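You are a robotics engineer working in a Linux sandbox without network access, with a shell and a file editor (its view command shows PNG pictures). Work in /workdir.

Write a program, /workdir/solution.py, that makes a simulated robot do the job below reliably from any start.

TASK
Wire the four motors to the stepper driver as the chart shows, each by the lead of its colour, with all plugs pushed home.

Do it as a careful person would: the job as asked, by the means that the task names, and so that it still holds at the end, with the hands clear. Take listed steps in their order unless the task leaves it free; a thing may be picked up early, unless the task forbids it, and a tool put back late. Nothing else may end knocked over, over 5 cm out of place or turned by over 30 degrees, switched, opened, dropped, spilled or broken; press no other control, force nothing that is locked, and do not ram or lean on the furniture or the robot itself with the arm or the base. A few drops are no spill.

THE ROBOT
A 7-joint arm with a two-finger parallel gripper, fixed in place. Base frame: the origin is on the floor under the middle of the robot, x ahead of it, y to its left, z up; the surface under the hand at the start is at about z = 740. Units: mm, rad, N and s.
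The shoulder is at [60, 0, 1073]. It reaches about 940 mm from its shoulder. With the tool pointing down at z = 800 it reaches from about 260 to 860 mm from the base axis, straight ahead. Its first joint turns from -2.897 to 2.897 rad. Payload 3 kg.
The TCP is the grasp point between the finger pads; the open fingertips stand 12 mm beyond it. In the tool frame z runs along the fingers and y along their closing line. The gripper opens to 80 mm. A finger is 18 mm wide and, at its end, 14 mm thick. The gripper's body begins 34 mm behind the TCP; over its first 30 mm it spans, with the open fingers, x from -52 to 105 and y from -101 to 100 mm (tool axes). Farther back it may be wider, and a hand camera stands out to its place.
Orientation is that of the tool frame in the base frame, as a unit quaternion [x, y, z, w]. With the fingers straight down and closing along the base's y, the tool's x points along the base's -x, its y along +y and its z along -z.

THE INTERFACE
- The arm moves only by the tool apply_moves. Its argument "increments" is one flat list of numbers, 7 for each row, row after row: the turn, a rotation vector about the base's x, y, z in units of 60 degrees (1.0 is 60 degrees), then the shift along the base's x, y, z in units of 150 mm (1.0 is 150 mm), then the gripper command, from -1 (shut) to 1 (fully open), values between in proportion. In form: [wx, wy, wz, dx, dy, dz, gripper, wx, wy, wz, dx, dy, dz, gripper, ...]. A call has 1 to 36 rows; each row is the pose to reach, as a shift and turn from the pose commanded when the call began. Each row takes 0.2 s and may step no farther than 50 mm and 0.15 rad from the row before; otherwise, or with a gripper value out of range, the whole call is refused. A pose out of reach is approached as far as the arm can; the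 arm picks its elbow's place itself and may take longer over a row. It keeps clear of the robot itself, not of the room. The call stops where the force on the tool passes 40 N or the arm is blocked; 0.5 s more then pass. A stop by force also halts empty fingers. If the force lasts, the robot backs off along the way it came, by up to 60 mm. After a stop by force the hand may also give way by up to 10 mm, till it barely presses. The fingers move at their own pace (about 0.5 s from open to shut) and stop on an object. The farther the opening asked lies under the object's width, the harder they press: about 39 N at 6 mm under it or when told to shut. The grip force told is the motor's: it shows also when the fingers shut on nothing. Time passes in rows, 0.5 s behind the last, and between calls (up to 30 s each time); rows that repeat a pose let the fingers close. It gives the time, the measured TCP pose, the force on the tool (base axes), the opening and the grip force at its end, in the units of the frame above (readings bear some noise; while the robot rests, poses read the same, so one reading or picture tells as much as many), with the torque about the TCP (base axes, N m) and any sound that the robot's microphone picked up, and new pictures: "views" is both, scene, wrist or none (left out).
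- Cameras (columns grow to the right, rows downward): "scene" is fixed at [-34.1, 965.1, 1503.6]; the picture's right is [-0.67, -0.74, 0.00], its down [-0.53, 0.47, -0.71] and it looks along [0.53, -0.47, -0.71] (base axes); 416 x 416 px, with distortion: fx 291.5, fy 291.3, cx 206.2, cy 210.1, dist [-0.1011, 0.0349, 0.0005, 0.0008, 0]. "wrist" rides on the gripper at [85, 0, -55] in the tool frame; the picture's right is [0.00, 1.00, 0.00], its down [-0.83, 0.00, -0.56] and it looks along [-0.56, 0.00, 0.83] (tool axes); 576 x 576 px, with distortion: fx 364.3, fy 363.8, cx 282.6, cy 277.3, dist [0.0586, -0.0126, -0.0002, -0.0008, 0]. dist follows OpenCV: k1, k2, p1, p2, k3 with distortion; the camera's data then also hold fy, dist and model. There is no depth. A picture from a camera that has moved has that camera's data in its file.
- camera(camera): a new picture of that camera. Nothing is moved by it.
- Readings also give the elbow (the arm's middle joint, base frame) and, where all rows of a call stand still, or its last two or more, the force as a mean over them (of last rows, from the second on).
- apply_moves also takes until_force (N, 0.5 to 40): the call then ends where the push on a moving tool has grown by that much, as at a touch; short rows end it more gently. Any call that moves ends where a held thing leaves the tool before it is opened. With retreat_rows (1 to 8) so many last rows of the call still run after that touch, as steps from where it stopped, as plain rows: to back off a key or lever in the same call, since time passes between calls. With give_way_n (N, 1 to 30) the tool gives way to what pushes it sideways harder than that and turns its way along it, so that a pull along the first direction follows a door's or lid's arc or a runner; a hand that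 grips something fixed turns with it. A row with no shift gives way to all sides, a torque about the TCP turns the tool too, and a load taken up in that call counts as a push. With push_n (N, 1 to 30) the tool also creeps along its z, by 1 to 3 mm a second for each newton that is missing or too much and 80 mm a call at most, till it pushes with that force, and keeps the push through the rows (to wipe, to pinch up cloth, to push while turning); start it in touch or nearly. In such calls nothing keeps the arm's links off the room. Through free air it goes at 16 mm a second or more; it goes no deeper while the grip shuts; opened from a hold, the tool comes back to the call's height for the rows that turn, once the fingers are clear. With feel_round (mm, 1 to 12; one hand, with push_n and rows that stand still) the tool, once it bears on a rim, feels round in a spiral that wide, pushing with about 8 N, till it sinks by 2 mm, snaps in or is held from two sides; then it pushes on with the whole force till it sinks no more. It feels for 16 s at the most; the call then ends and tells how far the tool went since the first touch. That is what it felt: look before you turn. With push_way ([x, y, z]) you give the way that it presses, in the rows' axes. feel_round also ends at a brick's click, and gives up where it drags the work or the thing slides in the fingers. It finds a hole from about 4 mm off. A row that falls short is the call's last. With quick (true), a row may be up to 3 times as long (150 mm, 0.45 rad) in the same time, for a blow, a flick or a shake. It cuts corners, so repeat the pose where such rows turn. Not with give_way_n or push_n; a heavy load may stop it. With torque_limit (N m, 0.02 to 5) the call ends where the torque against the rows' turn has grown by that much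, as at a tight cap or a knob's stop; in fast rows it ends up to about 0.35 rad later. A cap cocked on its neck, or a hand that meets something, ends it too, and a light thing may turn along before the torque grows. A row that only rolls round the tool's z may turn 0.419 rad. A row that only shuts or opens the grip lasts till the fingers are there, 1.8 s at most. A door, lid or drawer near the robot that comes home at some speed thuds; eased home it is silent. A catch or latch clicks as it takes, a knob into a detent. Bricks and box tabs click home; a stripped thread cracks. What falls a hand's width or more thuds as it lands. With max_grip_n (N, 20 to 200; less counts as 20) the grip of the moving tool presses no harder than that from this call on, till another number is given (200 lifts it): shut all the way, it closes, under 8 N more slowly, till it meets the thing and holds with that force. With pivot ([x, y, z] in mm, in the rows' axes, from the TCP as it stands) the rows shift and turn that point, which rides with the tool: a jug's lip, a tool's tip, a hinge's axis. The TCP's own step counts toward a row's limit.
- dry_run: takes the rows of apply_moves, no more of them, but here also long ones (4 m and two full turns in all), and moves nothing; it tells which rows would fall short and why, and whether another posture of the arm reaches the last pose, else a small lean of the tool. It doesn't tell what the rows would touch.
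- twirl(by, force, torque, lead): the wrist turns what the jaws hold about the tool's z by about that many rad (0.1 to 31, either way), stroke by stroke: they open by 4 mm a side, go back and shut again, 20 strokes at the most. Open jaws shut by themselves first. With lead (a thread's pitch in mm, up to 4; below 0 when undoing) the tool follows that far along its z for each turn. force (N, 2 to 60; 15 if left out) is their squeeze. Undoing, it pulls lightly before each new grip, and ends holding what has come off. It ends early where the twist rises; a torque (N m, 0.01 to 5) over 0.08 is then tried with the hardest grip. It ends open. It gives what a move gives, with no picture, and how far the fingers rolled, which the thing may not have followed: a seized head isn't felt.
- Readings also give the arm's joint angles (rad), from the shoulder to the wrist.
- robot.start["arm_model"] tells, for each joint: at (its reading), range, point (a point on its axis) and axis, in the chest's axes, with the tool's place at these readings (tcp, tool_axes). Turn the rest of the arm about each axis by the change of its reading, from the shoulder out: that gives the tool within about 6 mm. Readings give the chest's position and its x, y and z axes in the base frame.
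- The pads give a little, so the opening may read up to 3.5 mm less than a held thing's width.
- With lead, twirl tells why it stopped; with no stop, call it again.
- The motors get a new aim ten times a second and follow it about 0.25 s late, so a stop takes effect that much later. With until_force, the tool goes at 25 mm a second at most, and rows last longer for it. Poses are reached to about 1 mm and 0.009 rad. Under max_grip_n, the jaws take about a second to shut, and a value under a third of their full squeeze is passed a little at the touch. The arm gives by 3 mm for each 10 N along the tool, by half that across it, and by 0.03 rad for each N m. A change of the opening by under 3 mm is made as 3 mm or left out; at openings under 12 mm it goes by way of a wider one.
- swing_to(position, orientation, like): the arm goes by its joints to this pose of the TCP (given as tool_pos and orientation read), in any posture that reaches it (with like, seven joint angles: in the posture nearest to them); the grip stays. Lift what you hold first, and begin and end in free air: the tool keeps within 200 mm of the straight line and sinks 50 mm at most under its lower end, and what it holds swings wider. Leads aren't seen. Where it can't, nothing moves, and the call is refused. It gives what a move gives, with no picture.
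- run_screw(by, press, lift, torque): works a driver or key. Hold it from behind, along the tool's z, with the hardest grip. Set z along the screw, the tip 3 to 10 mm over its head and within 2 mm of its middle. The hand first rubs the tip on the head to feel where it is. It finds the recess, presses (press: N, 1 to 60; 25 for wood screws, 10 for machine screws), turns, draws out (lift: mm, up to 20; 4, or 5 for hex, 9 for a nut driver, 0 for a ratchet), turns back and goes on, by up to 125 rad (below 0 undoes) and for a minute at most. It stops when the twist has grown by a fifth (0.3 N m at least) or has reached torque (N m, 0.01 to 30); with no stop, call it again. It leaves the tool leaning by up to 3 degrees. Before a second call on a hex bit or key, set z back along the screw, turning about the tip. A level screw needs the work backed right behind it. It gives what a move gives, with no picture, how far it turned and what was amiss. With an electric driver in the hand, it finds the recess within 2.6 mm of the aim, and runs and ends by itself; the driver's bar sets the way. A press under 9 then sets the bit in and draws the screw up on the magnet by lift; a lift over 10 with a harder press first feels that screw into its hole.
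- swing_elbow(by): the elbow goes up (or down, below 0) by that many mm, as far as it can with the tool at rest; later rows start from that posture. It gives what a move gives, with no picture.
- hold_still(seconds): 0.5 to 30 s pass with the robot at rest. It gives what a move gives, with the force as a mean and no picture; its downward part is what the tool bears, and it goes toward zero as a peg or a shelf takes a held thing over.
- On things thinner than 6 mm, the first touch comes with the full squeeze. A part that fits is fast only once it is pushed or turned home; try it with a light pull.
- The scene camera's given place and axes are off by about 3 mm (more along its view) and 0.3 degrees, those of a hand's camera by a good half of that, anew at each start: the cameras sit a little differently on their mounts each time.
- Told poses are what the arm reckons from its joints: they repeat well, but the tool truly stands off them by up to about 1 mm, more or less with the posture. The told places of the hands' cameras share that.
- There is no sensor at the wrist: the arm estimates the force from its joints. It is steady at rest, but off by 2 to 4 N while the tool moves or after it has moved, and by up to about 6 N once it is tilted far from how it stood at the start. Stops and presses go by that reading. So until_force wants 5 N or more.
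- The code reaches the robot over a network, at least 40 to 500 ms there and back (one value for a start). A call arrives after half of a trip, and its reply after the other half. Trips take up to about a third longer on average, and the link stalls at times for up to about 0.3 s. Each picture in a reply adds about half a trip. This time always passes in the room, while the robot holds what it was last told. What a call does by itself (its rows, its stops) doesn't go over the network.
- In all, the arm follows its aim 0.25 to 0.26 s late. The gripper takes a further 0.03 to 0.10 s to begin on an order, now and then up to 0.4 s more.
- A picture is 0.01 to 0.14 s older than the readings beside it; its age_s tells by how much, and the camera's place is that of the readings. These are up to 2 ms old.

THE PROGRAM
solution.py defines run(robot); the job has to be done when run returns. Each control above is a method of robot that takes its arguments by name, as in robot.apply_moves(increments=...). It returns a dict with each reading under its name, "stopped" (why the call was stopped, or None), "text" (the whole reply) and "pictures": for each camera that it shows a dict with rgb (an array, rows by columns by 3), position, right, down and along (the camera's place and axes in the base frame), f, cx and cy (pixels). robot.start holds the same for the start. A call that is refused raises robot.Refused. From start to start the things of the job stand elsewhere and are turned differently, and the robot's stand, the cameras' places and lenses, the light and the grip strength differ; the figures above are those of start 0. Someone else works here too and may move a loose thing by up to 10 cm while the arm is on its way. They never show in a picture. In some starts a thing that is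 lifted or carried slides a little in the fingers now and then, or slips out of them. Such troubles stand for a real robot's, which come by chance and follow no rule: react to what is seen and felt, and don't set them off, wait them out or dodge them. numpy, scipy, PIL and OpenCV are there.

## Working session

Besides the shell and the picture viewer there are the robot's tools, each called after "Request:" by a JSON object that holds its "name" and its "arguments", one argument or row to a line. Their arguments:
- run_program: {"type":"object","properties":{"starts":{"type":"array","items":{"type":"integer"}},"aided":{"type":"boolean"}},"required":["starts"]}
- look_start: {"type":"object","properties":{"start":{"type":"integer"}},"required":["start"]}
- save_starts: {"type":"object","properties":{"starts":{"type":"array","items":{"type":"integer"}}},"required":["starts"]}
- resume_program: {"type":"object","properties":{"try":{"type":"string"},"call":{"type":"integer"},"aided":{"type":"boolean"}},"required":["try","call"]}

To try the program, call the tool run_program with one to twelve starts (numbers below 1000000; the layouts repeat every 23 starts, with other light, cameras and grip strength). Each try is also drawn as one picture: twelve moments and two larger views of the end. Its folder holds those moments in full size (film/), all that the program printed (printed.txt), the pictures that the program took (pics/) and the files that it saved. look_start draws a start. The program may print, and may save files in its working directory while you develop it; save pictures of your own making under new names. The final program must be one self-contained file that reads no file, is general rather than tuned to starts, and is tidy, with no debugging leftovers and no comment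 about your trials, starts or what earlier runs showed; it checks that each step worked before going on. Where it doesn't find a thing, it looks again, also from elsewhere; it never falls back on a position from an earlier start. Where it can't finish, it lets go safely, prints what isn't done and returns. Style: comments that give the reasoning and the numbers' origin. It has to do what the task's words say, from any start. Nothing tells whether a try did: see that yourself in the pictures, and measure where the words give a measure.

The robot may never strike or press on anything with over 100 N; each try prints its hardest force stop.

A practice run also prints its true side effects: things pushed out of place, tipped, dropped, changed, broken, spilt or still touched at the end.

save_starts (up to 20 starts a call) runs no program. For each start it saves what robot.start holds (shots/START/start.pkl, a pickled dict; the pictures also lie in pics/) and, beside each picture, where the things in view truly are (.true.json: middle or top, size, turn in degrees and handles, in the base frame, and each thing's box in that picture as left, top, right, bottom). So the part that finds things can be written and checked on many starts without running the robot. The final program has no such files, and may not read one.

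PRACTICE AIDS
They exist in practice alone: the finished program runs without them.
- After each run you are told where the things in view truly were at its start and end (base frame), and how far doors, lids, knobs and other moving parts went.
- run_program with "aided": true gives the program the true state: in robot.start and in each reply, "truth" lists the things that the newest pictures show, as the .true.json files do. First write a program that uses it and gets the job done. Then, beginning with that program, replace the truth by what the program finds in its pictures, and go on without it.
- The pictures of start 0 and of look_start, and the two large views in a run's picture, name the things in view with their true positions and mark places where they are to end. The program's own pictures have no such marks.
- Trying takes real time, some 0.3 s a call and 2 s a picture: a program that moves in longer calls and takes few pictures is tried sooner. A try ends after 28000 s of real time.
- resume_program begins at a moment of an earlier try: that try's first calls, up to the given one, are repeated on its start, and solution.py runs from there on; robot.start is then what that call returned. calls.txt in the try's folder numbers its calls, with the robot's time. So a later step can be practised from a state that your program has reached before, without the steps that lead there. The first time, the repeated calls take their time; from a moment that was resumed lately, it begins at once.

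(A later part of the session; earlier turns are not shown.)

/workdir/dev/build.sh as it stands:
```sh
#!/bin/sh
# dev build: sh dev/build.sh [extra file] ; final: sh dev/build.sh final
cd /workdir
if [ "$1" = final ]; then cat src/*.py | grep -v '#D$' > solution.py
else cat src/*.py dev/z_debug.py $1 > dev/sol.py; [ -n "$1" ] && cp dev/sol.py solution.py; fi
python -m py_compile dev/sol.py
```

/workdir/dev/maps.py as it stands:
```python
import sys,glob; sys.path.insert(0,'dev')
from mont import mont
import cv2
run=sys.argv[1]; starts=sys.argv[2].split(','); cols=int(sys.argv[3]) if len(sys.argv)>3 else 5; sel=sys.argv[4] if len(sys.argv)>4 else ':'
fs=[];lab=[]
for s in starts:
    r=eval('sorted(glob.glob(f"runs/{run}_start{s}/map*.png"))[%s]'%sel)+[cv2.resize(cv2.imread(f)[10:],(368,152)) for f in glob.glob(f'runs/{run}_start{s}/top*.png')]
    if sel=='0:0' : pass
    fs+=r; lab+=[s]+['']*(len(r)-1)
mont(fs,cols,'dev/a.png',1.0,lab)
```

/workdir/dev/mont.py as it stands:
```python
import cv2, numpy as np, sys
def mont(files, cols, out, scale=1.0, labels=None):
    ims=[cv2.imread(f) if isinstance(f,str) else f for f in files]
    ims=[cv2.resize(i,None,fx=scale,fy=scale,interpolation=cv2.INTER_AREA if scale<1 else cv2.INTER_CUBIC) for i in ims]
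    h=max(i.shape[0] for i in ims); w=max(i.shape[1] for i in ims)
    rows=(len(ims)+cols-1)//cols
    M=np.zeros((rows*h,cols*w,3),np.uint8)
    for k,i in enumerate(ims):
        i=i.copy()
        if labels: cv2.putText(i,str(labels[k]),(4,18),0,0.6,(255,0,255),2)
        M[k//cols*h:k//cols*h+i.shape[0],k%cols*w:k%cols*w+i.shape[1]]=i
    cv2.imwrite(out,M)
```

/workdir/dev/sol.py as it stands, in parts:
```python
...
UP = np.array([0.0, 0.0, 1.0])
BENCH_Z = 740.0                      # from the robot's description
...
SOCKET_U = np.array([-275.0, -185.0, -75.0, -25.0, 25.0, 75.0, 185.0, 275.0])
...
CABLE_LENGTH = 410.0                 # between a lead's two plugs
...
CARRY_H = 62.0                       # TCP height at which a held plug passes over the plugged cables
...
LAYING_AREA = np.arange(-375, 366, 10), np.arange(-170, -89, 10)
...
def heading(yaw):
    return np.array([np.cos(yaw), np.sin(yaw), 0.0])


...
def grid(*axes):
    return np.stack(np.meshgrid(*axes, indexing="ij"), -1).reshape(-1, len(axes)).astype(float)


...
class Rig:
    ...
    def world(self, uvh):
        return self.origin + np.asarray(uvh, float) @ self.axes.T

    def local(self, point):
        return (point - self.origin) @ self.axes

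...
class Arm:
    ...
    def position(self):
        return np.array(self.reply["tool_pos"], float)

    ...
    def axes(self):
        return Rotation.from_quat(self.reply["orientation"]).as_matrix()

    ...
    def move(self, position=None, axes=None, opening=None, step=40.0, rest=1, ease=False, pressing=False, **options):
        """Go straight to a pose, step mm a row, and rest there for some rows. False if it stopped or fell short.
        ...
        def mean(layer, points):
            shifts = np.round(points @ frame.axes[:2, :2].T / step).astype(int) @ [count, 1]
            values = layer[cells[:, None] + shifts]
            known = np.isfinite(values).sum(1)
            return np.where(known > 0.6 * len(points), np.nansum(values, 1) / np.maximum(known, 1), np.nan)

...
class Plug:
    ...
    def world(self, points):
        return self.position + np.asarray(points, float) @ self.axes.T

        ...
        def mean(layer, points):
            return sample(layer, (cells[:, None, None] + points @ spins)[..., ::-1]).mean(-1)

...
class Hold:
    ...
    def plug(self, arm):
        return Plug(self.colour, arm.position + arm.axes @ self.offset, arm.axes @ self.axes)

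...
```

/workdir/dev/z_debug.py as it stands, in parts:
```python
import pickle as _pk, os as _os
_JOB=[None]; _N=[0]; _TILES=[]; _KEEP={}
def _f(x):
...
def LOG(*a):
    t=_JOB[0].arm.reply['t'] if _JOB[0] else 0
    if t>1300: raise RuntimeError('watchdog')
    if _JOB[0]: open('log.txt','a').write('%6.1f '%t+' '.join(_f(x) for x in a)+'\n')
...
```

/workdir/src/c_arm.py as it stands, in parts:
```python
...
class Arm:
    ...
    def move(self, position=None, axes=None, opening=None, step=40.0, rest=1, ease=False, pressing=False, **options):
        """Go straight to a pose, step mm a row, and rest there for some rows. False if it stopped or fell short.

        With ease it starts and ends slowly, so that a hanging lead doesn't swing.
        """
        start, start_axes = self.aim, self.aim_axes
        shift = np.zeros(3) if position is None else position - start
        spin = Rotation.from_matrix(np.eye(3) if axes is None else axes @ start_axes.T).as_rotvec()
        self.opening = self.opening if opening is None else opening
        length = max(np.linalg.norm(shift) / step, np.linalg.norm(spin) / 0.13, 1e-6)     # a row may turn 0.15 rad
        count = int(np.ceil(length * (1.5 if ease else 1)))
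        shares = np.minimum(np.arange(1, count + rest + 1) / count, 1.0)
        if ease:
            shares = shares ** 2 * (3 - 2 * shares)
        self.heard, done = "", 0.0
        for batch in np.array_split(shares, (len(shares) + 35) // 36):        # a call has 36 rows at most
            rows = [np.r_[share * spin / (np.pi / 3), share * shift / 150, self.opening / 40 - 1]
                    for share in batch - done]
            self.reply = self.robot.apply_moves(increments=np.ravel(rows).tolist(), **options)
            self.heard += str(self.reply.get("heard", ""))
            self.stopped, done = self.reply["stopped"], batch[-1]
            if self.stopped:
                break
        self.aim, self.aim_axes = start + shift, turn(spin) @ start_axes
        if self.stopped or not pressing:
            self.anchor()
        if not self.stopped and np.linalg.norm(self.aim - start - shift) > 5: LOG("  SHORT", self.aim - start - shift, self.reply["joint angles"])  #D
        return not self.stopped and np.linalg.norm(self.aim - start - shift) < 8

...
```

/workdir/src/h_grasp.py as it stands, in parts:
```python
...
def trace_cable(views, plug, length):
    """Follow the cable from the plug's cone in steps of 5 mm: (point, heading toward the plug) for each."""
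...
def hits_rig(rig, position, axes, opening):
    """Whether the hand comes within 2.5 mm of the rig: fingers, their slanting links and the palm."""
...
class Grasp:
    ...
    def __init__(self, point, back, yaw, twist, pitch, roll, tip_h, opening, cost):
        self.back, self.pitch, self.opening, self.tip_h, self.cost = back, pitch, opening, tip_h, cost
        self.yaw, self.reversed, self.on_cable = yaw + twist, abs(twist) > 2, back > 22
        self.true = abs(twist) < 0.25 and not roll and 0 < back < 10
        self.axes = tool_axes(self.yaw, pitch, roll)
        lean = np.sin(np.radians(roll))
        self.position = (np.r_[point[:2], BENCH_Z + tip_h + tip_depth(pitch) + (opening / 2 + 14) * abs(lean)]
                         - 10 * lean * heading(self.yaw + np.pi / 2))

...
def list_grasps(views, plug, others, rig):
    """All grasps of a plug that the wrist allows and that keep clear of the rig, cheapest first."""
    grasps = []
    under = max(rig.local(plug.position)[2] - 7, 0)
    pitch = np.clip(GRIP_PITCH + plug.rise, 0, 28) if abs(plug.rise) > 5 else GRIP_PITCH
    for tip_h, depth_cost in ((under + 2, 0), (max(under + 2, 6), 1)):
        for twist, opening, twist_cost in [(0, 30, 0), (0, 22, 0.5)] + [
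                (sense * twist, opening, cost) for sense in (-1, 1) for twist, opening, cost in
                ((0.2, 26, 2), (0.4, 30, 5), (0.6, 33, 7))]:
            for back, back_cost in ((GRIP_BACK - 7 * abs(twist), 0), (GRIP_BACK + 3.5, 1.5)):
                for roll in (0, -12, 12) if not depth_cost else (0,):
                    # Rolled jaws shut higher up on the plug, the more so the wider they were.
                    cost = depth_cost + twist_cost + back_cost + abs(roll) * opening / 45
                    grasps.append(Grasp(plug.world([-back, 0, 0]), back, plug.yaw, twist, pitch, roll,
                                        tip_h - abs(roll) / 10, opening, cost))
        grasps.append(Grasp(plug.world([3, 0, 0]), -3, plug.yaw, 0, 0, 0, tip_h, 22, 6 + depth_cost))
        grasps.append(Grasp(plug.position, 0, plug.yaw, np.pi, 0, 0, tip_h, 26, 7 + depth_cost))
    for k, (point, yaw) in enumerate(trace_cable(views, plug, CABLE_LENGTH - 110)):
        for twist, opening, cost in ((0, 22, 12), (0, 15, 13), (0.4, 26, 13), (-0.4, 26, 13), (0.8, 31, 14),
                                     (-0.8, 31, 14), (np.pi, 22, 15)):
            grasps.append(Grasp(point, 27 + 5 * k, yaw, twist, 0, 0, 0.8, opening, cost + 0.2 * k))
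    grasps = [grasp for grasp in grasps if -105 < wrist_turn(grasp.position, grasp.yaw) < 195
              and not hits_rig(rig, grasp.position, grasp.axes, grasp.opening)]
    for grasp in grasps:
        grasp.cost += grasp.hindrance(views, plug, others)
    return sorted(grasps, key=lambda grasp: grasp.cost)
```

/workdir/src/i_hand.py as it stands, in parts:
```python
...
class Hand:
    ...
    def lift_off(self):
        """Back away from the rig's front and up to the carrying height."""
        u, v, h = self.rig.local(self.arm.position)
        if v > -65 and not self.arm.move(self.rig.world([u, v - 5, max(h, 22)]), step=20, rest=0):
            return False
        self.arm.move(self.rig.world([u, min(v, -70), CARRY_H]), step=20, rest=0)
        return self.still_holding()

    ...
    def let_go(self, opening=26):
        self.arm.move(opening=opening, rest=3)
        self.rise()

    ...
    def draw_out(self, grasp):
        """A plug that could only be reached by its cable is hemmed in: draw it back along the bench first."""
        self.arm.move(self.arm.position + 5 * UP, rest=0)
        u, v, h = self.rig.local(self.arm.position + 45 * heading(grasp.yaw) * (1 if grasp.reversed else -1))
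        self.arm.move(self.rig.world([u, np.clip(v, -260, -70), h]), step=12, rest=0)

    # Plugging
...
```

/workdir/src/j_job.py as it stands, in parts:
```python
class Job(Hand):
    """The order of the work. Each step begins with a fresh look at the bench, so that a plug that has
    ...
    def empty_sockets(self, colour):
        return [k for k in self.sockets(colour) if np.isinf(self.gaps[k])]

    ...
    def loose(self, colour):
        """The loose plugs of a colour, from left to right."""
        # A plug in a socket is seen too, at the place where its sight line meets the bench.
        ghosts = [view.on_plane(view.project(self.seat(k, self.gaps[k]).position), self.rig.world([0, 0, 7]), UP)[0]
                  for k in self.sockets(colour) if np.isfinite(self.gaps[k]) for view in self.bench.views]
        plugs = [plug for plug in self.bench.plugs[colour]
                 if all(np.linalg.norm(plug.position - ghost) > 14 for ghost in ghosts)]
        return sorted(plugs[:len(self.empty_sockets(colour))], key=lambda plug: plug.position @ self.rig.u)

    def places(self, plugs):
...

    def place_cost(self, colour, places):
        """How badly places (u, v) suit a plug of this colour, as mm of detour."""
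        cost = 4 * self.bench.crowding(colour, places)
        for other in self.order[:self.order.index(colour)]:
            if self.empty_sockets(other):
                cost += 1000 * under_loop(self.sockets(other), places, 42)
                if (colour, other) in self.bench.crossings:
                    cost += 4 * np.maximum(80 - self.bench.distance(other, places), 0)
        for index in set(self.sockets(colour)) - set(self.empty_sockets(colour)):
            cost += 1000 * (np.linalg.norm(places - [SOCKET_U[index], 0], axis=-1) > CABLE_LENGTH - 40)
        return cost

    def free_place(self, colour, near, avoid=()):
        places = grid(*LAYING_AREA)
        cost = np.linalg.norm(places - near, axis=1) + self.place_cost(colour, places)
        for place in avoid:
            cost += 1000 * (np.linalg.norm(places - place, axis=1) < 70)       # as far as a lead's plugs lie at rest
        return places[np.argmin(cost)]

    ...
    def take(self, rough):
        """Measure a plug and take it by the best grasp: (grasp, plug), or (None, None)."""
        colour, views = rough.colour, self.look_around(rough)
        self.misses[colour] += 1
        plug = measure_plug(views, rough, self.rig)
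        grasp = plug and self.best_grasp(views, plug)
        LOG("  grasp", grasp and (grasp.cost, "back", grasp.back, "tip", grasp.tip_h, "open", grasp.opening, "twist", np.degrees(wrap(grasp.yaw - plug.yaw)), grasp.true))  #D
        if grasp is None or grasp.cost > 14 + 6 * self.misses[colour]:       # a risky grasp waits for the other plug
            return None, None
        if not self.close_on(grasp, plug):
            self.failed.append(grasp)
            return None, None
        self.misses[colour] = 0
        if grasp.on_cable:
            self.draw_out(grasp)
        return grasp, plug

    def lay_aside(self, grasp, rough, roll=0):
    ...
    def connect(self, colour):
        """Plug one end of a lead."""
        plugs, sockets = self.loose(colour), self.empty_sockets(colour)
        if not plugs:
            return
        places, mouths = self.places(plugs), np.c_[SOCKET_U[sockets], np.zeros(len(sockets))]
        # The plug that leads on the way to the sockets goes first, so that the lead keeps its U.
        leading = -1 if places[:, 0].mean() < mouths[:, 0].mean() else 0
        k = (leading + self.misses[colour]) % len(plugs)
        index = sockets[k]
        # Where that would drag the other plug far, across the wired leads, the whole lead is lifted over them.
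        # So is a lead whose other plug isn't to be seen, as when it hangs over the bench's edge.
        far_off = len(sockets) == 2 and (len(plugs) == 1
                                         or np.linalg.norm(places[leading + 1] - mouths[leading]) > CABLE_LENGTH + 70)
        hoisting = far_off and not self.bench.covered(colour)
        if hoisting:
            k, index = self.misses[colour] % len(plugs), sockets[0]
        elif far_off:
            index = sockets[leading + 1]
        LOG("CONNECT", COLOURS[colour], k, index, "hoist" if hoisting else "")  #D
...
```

View /workdir/dev/a.png

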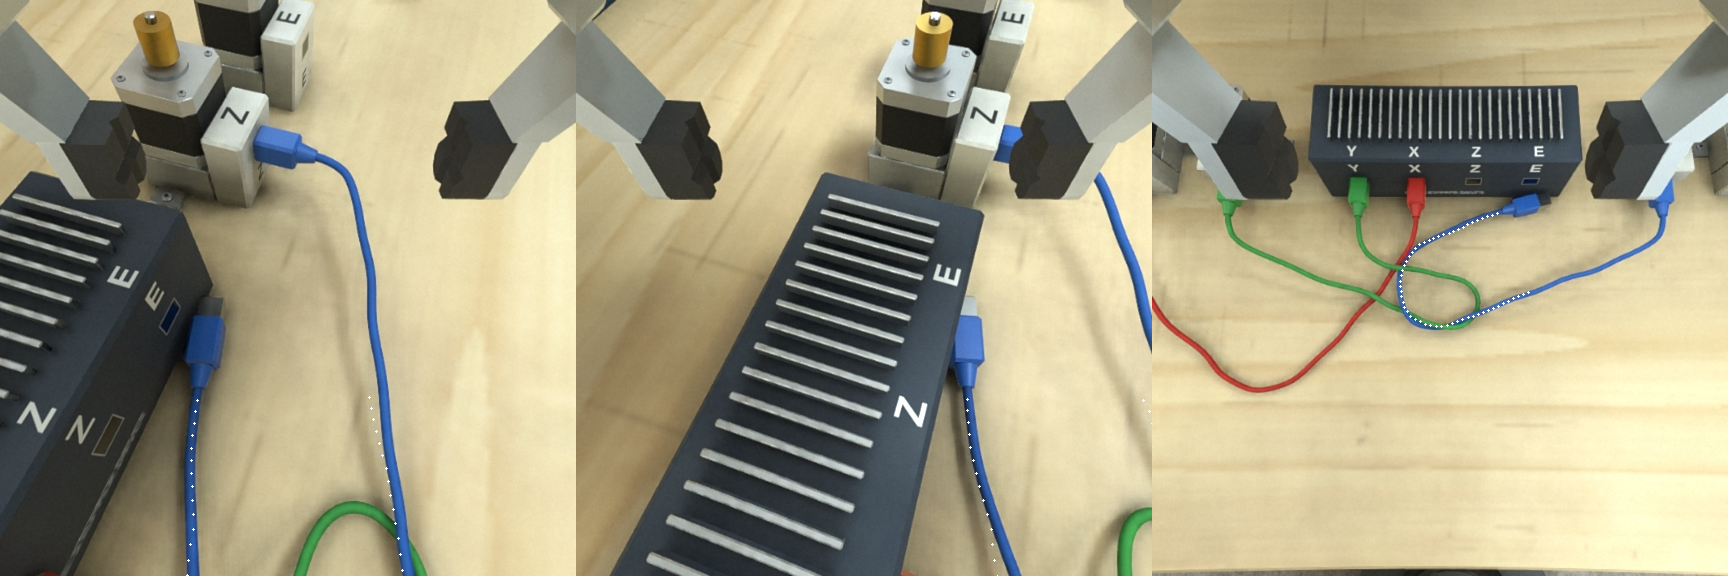

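```bash
cd /workdir; python - <<'EOF'
import re
def rep(f,a,b):
    s=open('src/'+f).read(); assert s.count(a)==1,(f,a,s.count(a)); open('src/'+f,'w').write(s.replace(a,b))
rep('h_grasp.py','''        self.yaw, self.reversed, self.on_cable = yaw + twist, abs(twist) > 2, back > 22
''','''        self.yaw, self.reversed, self.on_cable = yaw + twist, abs(twist) > 2, back > 22
        self.away = -heading(yaw)            # along the cable, away from the plug
''')
rep('h_grasp.py','''    for k, (point, yaw) in enumerate(trace_cable(views, plug, CABLE_LENGTH - 110)):
''','''    # The last 110 mm of the cable are left out: behind a plug in its socket they are in the air.
    for k, (point, yaw) in enumerate(trace_cable(views, plug, CABLE_LENGTH - 110)):
''')
rep('i_hand.py','''        u, v, h = self.rig.local(self.arm.position + 45 * heading(grasp.yaw) * (1 if grasp.reversed else -1))
        self.arm.move(self.rig.world([u, np.clip(v, -260, -70), h]), step=12, rest=0)
''','''        u, v, h = self.rig.local(self.arm.position + 45 * grasp.away)
        self.arm.move(self.rig.world([u, np.clip(v, -260, -70), h]), step=12, rest=0)

    def pull_through(self, place):
        """Pull the held cable to a place (u, v) and let it go. It stops early where the plug catches on something."""
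        arm = self.arm
        if self.lift_off():
            arm.move(self.rig.world([*place, CARRY_H]), step=10, until_force=10)
            LOG("  PULLED", self.rig.local(arm.position), place, arm.stopped, arm.width)  #D
            low = np.r_[arm.position[:2], BENCH_Z + 24]
            if not hits_rig(self.rig, low, arm.axes, 26):
                arm.move(low, step=10, until_force=7)
        self.let_go()
''')
rep('j_job.py','''    def place_cost(self, colour, places):
        """How badly places (u, v) suit a plug of this colour, as mm of detour."""''','''    def place_cost(self, colour, places, reach=CABLE_LENGTH - 50):
        """How badly places (u, v) suit a plug, as mm of detour. reach is how far it may go from a plugged end."""''')
rep('j_job.py','''            cost += 1000 * (np.linalg.norm(places - [SOCKET_U[index], 0], axis=-1) > CABLE_LENGTH - 40)
''','''            cost += 1000 * (np.linalg.norm(places - [SOCKET_U[index], -34], axis=-1) > reach)     # from the cone's end
''')
rep('j_job.py','''    def free_place(self, colour, near, avoid=()):
        places = grid(*LAYING_AREA)
        cost = np.linalg.norm(places - near, axis=1) + self.place_cost(colour, places)
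''','''    def free_place(self, colour, near, avoid=(), **limits):
        places = grid(*LAYING_AREA)
        cost = np.linalg.norm(places - near, axis=1) + self.place_cost(colour, places, **limits)
''')
rep('j_job.py','''        if grasp.on_cable:
            self.draw_out(grasp)
        return grasp, plug
''','''        if grasp.back > 100:
            # So far from its plug the cable can't place it. Pulled on by as much, it brings the plug out to here.
            end = self.rig.local(grasp.position + grasp.back * grasp.away)[:2]
            self.pull_through(self.free_place(colour, end, reach=CABLE_LENGTH + 10 - grasp.back))
            return None, None
        if grasp.on_cable:
            self.draw_out(grasp)
        return grasp, plug
''')
EOF
sed -i "s/if t>1300: raise/if t>_LIMIT[0]: raise/; s/^_JOB=\[None\];/_LIMIT=[1300]; _JOB=[None];/" dev/z_debug.py
cat > dev/x_blue.py <<'EOF'
_LIMIT[0]=930
_unf=Job.unfinished
Job.unfinished=lambda self:[c for c in _unf(self) if c!=3]
EOF
sh dev/mkresume.sh 019_start87 670 dev/x_blue.py
```

```text
274 666.6 s apply_moves
275 668.4 s apply_moves
276 669.8 s apply_moves
```

Request:
{"name": "resume_program", "arguments": {
  "try": "019_start87",
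  "call": 275
}}

```text
start 87: the program crashed; ended at 935 s after 99 calls; force stops 1, the hardest at 40 N; side effects: none; picture: runs/021_start87/film.png
truly, at the start (base frame, mm): motor lead middle [258.0, 508.0, 743.0]; lead plug middle [355.0, 592.0, 747.0], turned -66.0 degrees; lead plug middle [385.0, 526.0, 747.0], turned -66.0 degrees; motor lead middle [504.0, 275.0, 744.0]; lead plug middle [530.0, 412.0, 747.0], turned -22.0 degrees; lead plug middle [589.0, 355.0, 747.0], turned -21.0 degrees; motor lead middle [446.0, 228.0, 744.0]; lead plug middle [539.0, 318.0, 747.0], turned -61.0 degrees; lead plug middle [567.0, 256.0, 747.0], turned -59.0 degrees; motor lead middle [204.0, 494.0, 745.0]; lead plug middle [196.0, 623.0, 747.0], turned -12.0 degrees; lead plug middle [267.0, 605.0, 747.0], turned -14.0 degrees
truly, at the end (base frame, mm): motor lead middle [310.0, 552.0, 755.0]; lead plug middle [297.0, 715.0, 772.0], turned -45.0 degrees; lead plug middle [474.0, 538.0, 772.0], turned -45.0 degrees; motor lead middle [378.0, 502.0, 760.0]; lead plug middle [361.0, 651.0, 772.0], turned -45.0 degrees; lead plug middle [439.0, 572.0, 772.0], turned -41.0 degrees; motor lead middle [440.0, 343.0, 757.0]; lead plug middle [509.0, 503.0, 772.0], turned 135.0 degrees; lead plug middle [511.0, 272.0, 750.0], turned 105.0 degrees; motor lead middle [89.0, 531.0, 742.0]; lead plug middle [134.0, 655.0, 747.0], turned -30.0 degrees; lead plug middle [180.0, 613.0, 747.0], turned -33.0 degrees
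Traceback (most recent call last):
  File "solution.py", line 1519, in run
    job.work(); job.withdraw(); TOP(job,'end'); print(job.gaps)
    ~~~~~~~~^^
  File "solution.py", line 1431, in work
    self.scan()
    ~~~~~~~~~^^
  File "solution.py", line 1219, in scan
    LOG("scan", len(views), far, ["rgby"[a] + ">" + "rgby"[b] for a, b in self.bench.crossings], [("rgby"[c], *np.round(self.places([p])[0]).astype(int), int(np.degrees(wrap(p.yaw - rig.yaw)))) for c in range(4) for p in self.loose(c)])  #D
    ~~~^^^^^^^^^^^^^^^^^^^^^^^^^^^^^^^^^^^^^^^^^^^^^^^^^^^^^^^^^^^^^^^^^^^^^^^^^^^^^^^^^^^^^^^^^^^^^^^^^^^^^^^^^^^^^^^^^^^^^^^^^^^^^^^^^^^^^^^^^^^^^^^^^^^^^^^^^^^^^^^^^^^^^^^^^^^^^^^^^^^^^^^^^^^^^^^^^^^^^^^^^^^^^^^^^^^^^^^^^^^^^^^^^^^^^
  File "solution.py", line 1473, in LOG
    if t>_LIMIT[0]: raise RuntimeError('watchdog')
                    ^^^^^^^^^^^^^^^^^^^^^^^^^^^^^^
RuntimeError: watchdog
```

```bash
cd /workdir; grep -v -E "joints|hover|mouth" runs/021_start87/log.txt | cut -c1-250 | head -120; python dev/maps.py 021 87 3 :; grep -n -i "force" runs/021_start87/calls.txt | head
```

```text
 682.7   close look 0 0.00 1.00
 684.9   close look 1 -0.12 1.00
 687.2   close look 2 -0.20 1.00
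 689.2   close look 3 0.13 1.00
 692.2   close look 6 -0.13 1.00
 692.2 scan 3 [-0.81 -1.50 -0.53 -0.56 inf inf -0.65 inf] [r>g g>b b>g g>r b>r] [[b 77 -7 -72] [y -347 -170 12] [y -286 -166 12]]
 692.2 CONNECT blue 0 4 
 698.1   measured [75.1 -10.1 6.11] -75.8 rise -1.27 roll -0.14 score 0.67 16
 698.1   grasp [21.8 back 272 tip 0.80 open 22 twist -170 False]
 711.7 scan 3 [-0.45 -0.57 -0.63 -0.37 inf inf -1.04 inf] [r>g g>b b>g g>r b>r] [[b 77 -7 -72] [y -349 -170 18] [y -286 -165 12]]
 711.7 CONNECT blue 0 4 
 720.1   measured [74.7 -9.70 6.75] -74.3 rise 1.27 roll 8.22 score 0.65 16
 720.1   grasp [21.8 back 272 tip 0.80 open 22 twist -170 False]
 737.6   shut 3.20 29.0 [0.02 0.19 0.10]
 749.9   PULLED [295 -90.5 60.9] [295 -90.0] None 3.20
 770.0   close look 1 inf 0.00
 772.0   close again 1 inf 0.00
 776.2   close look 6 inf 0.00
 778.1   close again 6 inf 0.00
 778.1 scan 3 [-0.42 inf 0.12 -0.60 inf inf inf inf] [r>g g>b b>g g>r] [[g -190 -83 47] [b 38 -75 90] [b 286 -67 -5] [y -347 -170 12] [y -286 -165 12]]
 778.1 PARK blue 1 [[144 -90.0] [206 -90.0]]
 782.6   measured [285 -68.5 9.38] -2.14 rise -0.86 roll -6.63 score 0.77 1
 782.6   grasp [0.00 back 3.50 tip 4.38 open 30 twist 0.00 True]
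 791.9   shut 18.7 29.0 [0.04 0.30 0.11]
 802.9 scan 3 [-0.39 inf -0.24 -0.38 inf inf inf inf] [r>g g>b b>g g>r] [[g -191 -82 47] [b 37 -74 90] [b 283 -66 -5] [y -347 -170 12] [y -286 -166 12]]
 802.9 PARK blue 0 [[144 -90.0] [206 -90.0]]
 812.0   measured [35.3 -77.2 5.68] 92.2 rise -9.69 roll 17.3 score 0.50 16
 812.0   grasp [14.6 back 92 tip 0.80 open 22 twist -5.73 False]
 824.4   shut 3.20 29.3 [0.56 0.30 0.40]
 846.3 scan 3 [-0.25 inf 0.51 -0.12 inf inf inf inf] [g>r] [[g -164 -86 29] [b 99 -91 60] [b 231 -172 12] [y -349 -171 18] [y -286 -166 12]]
 846.3 CONNECT green 0 1 
 853.1   measured [-162 -86.7 6.74] 25.4 rise -0.27 roll -0.11 score 1.00 1
 853.1   grasp [0.00 back 3.50 tip 2.00 open 30 twist 0.00 True]
 863.4   shut 14.3 29.3 [-0.17 -0.19 -0.11]
 863.4   hold [0.51 0.66 0.03] 0.07 0.93 112
 868.5   hold [-0.02 -0.11 -0.09] -0.71 0.94 113
 872.4   advance 7.50 8.79 [3.46 -2.19 1.90]  None
 875.0   advance -5 -0.95 [4.98 -13.9 3.58] snap None
 879.8   seated 1 -0.15 1.00
 889.0 scan 3 [-0.77 -1.10 -0.06 -0.88 inf inf inf inf] [g>r] [[b 99 -90 60] [b 231 -173 12] [y -347 -170 12] [y -285 -166 12]]
 889.0 CONNECT blue 0 4 
 896.9   measured [98.7 -91.4 6.44] 61.7 rise 0.33 roll -8.32 score 0.71 1
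 896.9   grasp [0.00 back 3.50 tip 2.00 open 30 twist 0.00 True]
 907.5   shut 14.5 28.7 [-0.13 0.03 -0.41]
 907.5   hold [-0.14 0.68 0.65] -0.62 0.61 113
 913.5   hold [-0.14 0.01 -0.04] -0.98 0.93 115
 917.4   advance 7.50 8.76 [1.41 -4.38 -0.40]  None
 920.0   advance -5 -0.52 [1.14 -15.3 3.97] snap None
 924.8   seated 4 0.47 1.00
```

View /workdir/dev/a.png

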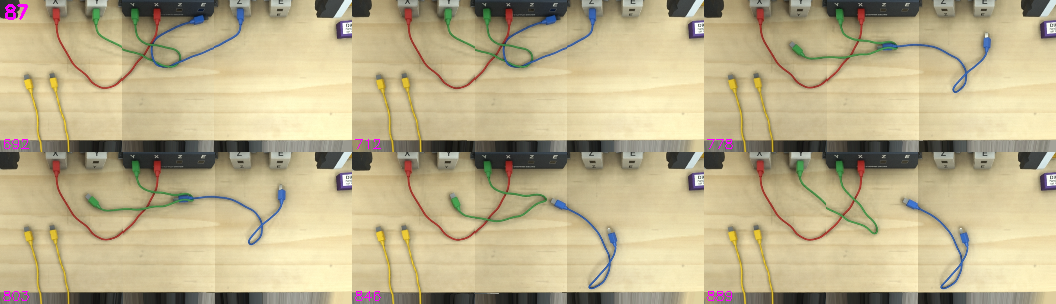

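```bash
cd /workdir; ls runs/021_start87; tail -102 runs/021_start87/calls.txt | head -60 | cut -c1-150 | tr '\n' ';'; cat runs/021_start87/printed.txt | head
```

```text
calls.txt
film
film.png
keep.pkl
log.txt
map01.png
map02.png
map03.png
map04.png
map05.png
map06.png
pics
pictimes.txt
printed.txt
solution.py
tiles.jpg
273 664.8 s apply_moves;274 666.6 s apply_moves;275 668.4 s apply_moves;276 670.1 s apply_moves;277 672.3 s apply_moves;278 675.3 s apply_moves;279 678.1 s apply_moves;280 682.7 s apply_moves;281 684.9 s apply_moves;282 687.2 s apply_moves;283 689.2 s apply_moves;284 692.2 s apply_moves;285 696.0 s apply_moves;286 698.1 s apply_moves;287 705.9 s apply_moves;288 708.8 s apply_moves;289 711.7 s apply_moves;290 718.1 s apply_moves;291 720.1 s apply_moves;292 727.6 s apply_moves;293 731.0 s apply_moves;294 732.4 s apply_moves;295 735.8 s apply_moves;296 737.6 s apply_moves;297 739.2 s apply_moves;298 749.9 s apply_moves;299 752.4 s apply_moves;300 754.2 s apply_moves;301 755.6 s apply_moves;302 760.0 s apply_moves;303 762.8 s apply_moves;304 765.6 s apply_moves;305 770.0 s apply_moves;306 772.0 s apply_moves;307 776.2 s apply_moves;308 778.1 s apply_moves;309 780.5 s apply_moves;310 782.6 s apply_moves;311 785.6 s apply_moves;312 787.0 s apply_moves;313 790.1 s apply_moves;314 791.9 s apply_moves;315 793.6 s apply_moves;316 795.0 s apply_moves;317 797.3 s apply_moves;318 800.0 s apply_moves;319 802.9 s apply_moves;320 810.0 s apply_moves;321 812.0 s apply_moves;322 817.9 s apply_moves;323 819.3 s apply_moves;324 822.6 s apply_moves;325 824.4 s apply_moves;326 825.6 s apply_moves;327 827.6 s apply_moves;328 829.0 s apply_moves;329 832.2 s apply_moves;330 833.4 s apply_moves;331 835.3 s apply_moves;332 837.1 s apply_moves;Traceback (most recent call last):
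  File "<frozen runpy>", line 203, in _run_module_as_main
  File "<frozen runpy>", line 88, in _run_code
  File "solution.py", line 1519, in run
    job.work(); job.withdraw(); TOP(job,'end'); print(job.gaps)
    ~~~~~~~~^^
  File "solution.py", line 1431, in work
    self.scan()
```

```bash
cd /workdir; python - <<'EOF'
def rep(f,a,b):
    s=open('src/'+f).read(); assert s.count(a)==1,(f,a,s.count(a)); open('src/'+f,'w').write(s.replace(a,b))
rep('j_job.py','''            self.pull_through(self.free_place(colour, end, reach=CABLE_LENGTH + 10 - grasp.back))
''','''            self.pull_through(self.free_place(colour, end, reach=CABLE_LENGTH - 50 - grasp.back))
''')
rep('c_arm.py','''            if self.stopped:
                break
''','''            if self.stopped and "limit" in self.stopped: LOG("  FORCESTOP", self.position, self.opening, options)  #D
            if self.stopped:
                break
''')
EOF
python dev/maps.py 019 69,71,84 4 0:12
```

```text
(no output)
```

View /workdir/dev/a.png

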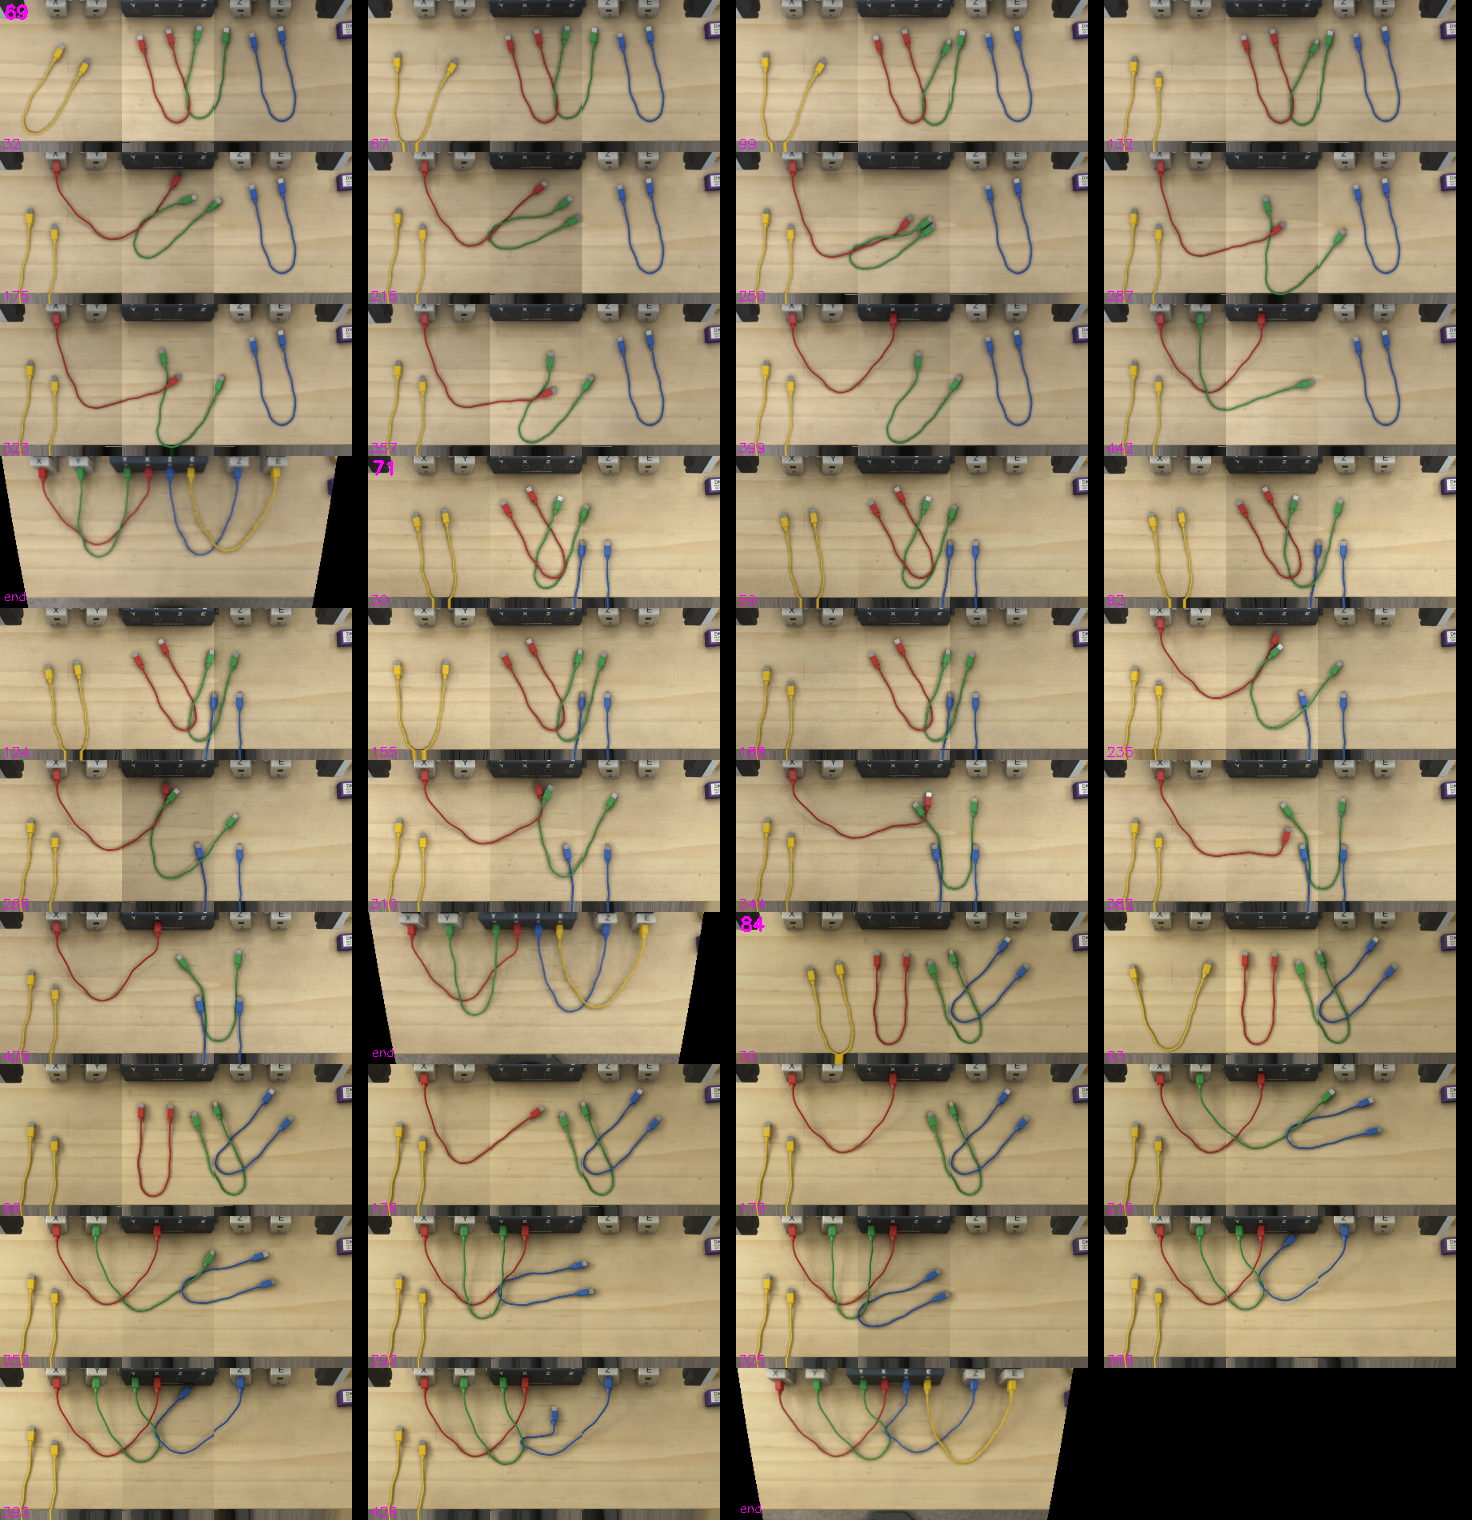

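```bash
cd /workdir; python - <<'EOF'
def rep(f,a,b):
    s=open('src/'+f).read(); assert s.count(a)==1,(f,a,s.count(a)); open('src/'+f,'w').write(s.replace(a,b))
rep('j_job.py','''        """The loose plugs of a colour, from left to right."""''','''        """The loose plugs of a colour, from left to right as seen along the way that they point."""''')
rep('j_job.py','''                 if all(np.linalg.norm(plug.position - ghost) > 14 for ghost in ghosts)]
        return sorted(plugs[:len(self.empty_sockets(colour))], key=lambda plug: plug.position @ self.rig.u)
''','''                 if all(np.linalg.norm(plug.position - ghost) > 14 for ghost in ghosts)][:len(self.empty_sockets(colour))]
        right = np.cross(sum((plug.axes[:, 0] for plug in plugs), self.rig.v), UP)
        return sorted(plugs, key=lambda plug: plug.position @ right)
''')
rep('j_job.py','''        leading = -1 if places[:, 0].mean() < mouths[:, 0].mean() else 0
''','''        leading = -1 if places[:, 0].mean() < mouths[:, 0].mean() else 0
        if np.ptp(places[:, 1]) > 50 and places[:, 1].max() > -125:
            # But of a lead that lies sideways it is the plug nearer to the rig: it would be swung against the rig.
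            leading = -int(np.argmax(places[:, 1]))
''')
rep('j_job.py','''        plugs = [plug for plug in self.bench.plugs[colour]
                 if all(np.linalg.norm(plug.position - ghost) > 14 for ghost in ghosts)][:len(self.empty_sockets(colour))]
''','''        plugs = [plug for plug in self.bench.plugs[colour]
                 if all(np.linalg.norm(plug.position - ghost) > 14 for ghost in ghosts)]
        plugs = plugs[:len(self.empty_sockets(colour))]
''')
EOF
grep -h "scan" runs/01[479]_start*/log.txt | python -c "
import sys,re
n=0;m=0
for l in sys.stdin:
    ps=re.findall(r'\[([rgby]) (-?\d+) (-?\d+) (-?\d+)\]',l)
    for c in 'rgby':
        q=[tuple(map(int,p[1:])) for p in ps if p[0]==c]
        if len(q)==2:
            n+=1
            if abs(q[0][1]-q[1][1])>50 and max(q[0][1],q[1][1])>-125: m+=1; print(l.split()[0],c,q)
print(n,m)
" | awk '{k=$2$3$4$5; if(k!=p)print; p=k}' | tail -60; sh dev/build.sh dev/r_none.py
```

```text
298.9 b [(23, -136, 36), (255, -82, -30)]
68.8 y [(-376, -87, 18), (-230, -30, -5)]
66.7 y [(-379, -87, 42), (-149, -8, -23)]
29.9 b [(247, -43, -36), (293, -109, -41)]
93.5 b [(247, -44, -36), (293, -110, -41)]
132.4 b [(247, -43, -36), (293, -110, -41)]
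170.8 b [(246, -44, -36), (293, -109, -41)]
209.4 b [(226, -59, -66), (248, -128, -72)]
241.1 b [(220, -62, -72), (246, -128, -72)]
71.6 y [(-347, -167, 18), (-221, -114, 0)]
194.6 g [(36, -56, -60), (85, -110, -54)]
287.3 g [(-13, -96, 12), (166, -174, -36)]
322.7 g [(-14, -95, 12), (126, -162, -18)]
356.7 g [(33, -104, -5), (127, -160, -30)]
399.4 g [(32, -104, 0), (128, -159, -30)]
265.5 g [(10, -53, -41), (156, -115, -36)]
61.6 y [(-379, -87, 24), (-231, -29, 0)]
30.5 b [(247, -42, -36), (293, -109, -41)]
63.4 b [(247, -43, -36), (293, -109, -41)]
96.0 b [(246, -43, -36), (294, -108, -41)]
135.6 b [(247, -44, -36), (294, -108, -41)]
175.5 b [(246, -44, -36), (293, -109, -41)]
214.9 b [(229, -57, -66), (250, -128, -78)]
252.0 b [(226, -62, -72), (246, -128, -72)]
291.9 b [(105, -82, -72), (121, -150, -78)]
324.8 b [(68, -108, -54), (89, -162, -66)]
68.1 y [(-349, -166, 18), (-222, -111, 0)]
98.9 y [(-349, -165, 24), (-225, -114, 0)]
324.1 g [(151, -123, 60), (222, -43, 47)]
359.7 g [(152, -124, 60), (219, -42, 47)]
434.3 g [(152, -123, 60), (218, -42, 47)]
469.6 g [(150, -123, 60), (220, -44, 47)]
504.8 g [(152, -123, 60), (220, -44, 47)]
586.9 b [(52, -21, -59), (92, -188, -102)]
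631.5 b [(7, -72, -59), (20, -205, -96)]
167.7 g [(34, -57, -59), (83, -111, -54)]
272.8 g [(-133, -96, -12), (-40, -183, -83)]
1183 39
```

```bash
cd /workdir; python - <<'EOF'
def rep(f,a,b):
    s=open('src/'+f).read(); assert s.count(a)==1,(f,a,s.count(a)); open('src/'+f,'w').write(s.replace(a,b))
rep('j_job.py','''        if np.ptp(places[:, 1]) > 50 and places[:, 1].max() > -125:
            # But of a lead that lies sideways it is the plug nearer to the rig: it would be swung against the rig.
            leading = -int(np.argmax(places[:, 1]))
''','''        trailing = places[-1 - leading]
        if trailing[1] > max(places[leading, 1] + 45, -125) and np.linalg.norm(trailing - mouths[leading]) < 250:
            leading = -1 - leading           # the lead lies sideways, and its spring would swing this plug against the rig
''')
EOF
sed -i 's/            leading = -1 - leading           # the lead lies sideways, and its spring would swing this plug against the rig/            leading = -1 - leading           # it lies sideways, and its spring would swing this plug against the rig/' src/j_job.py
grep -n "def connect" -A32 src/j_job.py; sh dev/build.sh dev/r_none.py
```

```text
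249:    def connect(self, colour):
250-        """Plug one end of a lead."""
251-        plugs, sockets = self.loose(colour), self.empty_sockets(colour)
252-        if not plugs:
253-            return
254-        places, mouths = self.places(plugs), np.c_[SOCKET_U[sockets], np.zeros(len(sockets))]
255-        # The plug that leads on the way to the sockets goes first, so that the lead keeps its U.
256-        leading = -1 if places[:, 0].mean() < mouths[:, 0].mean() else 0
257-        trailing = places[-1 - leading]
258-        if trailing[1] > max(places[leading, 1] + 45, -125) and np.linalg.norm(trailing - mouths[leading]) < 250:
259-            leading = -1 - leading           # it lies sideways, and its spring would swing this plug against the rig
260-        k = (leading + self.misses[colour]) % len(plugs)
261-        index = sockets[k]
262-        # Where that would drag the other plug far, across the wired leads, the whole lead is lifted over them.
263-        # So is a lead whose other plug isn't to be seen, as when it hangs over the bench's edge.
264-        far_off = len(sockets) == 2 and (len(plugs) == 1
265-                                         or np.linalg.norm(places[leading + 1] - mouths[leading]) > CABLE_LENGTH + 70)
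266-        hoisting = far_off and not self.bench.covered(colour)
267-        if hoisting:
268-            k, index = self.misses[colour] % len(plugs), sockets[0]
269-        elif far_off:
270-            index = sockets[leading + 1]
271-        LOG("CONNECT", COLOURS[colour], k, index, "hoist" if hoisting else "")  #D
272-        grasp, plug = self.take(plugs[k])
273-        if grasp is None:
274-            return
275-        if not grasp.true:
276-            self.lay_aside(grasp, plugs[k])
277-            return
278-        hold = self.first_hold(plug)
279-        if hoisting and not self.hoist(self.free_place(colour, mouths[0] + [225, -100]), mouths[0] + [0, -70]):
280-            self.let_go()
281-            return
```

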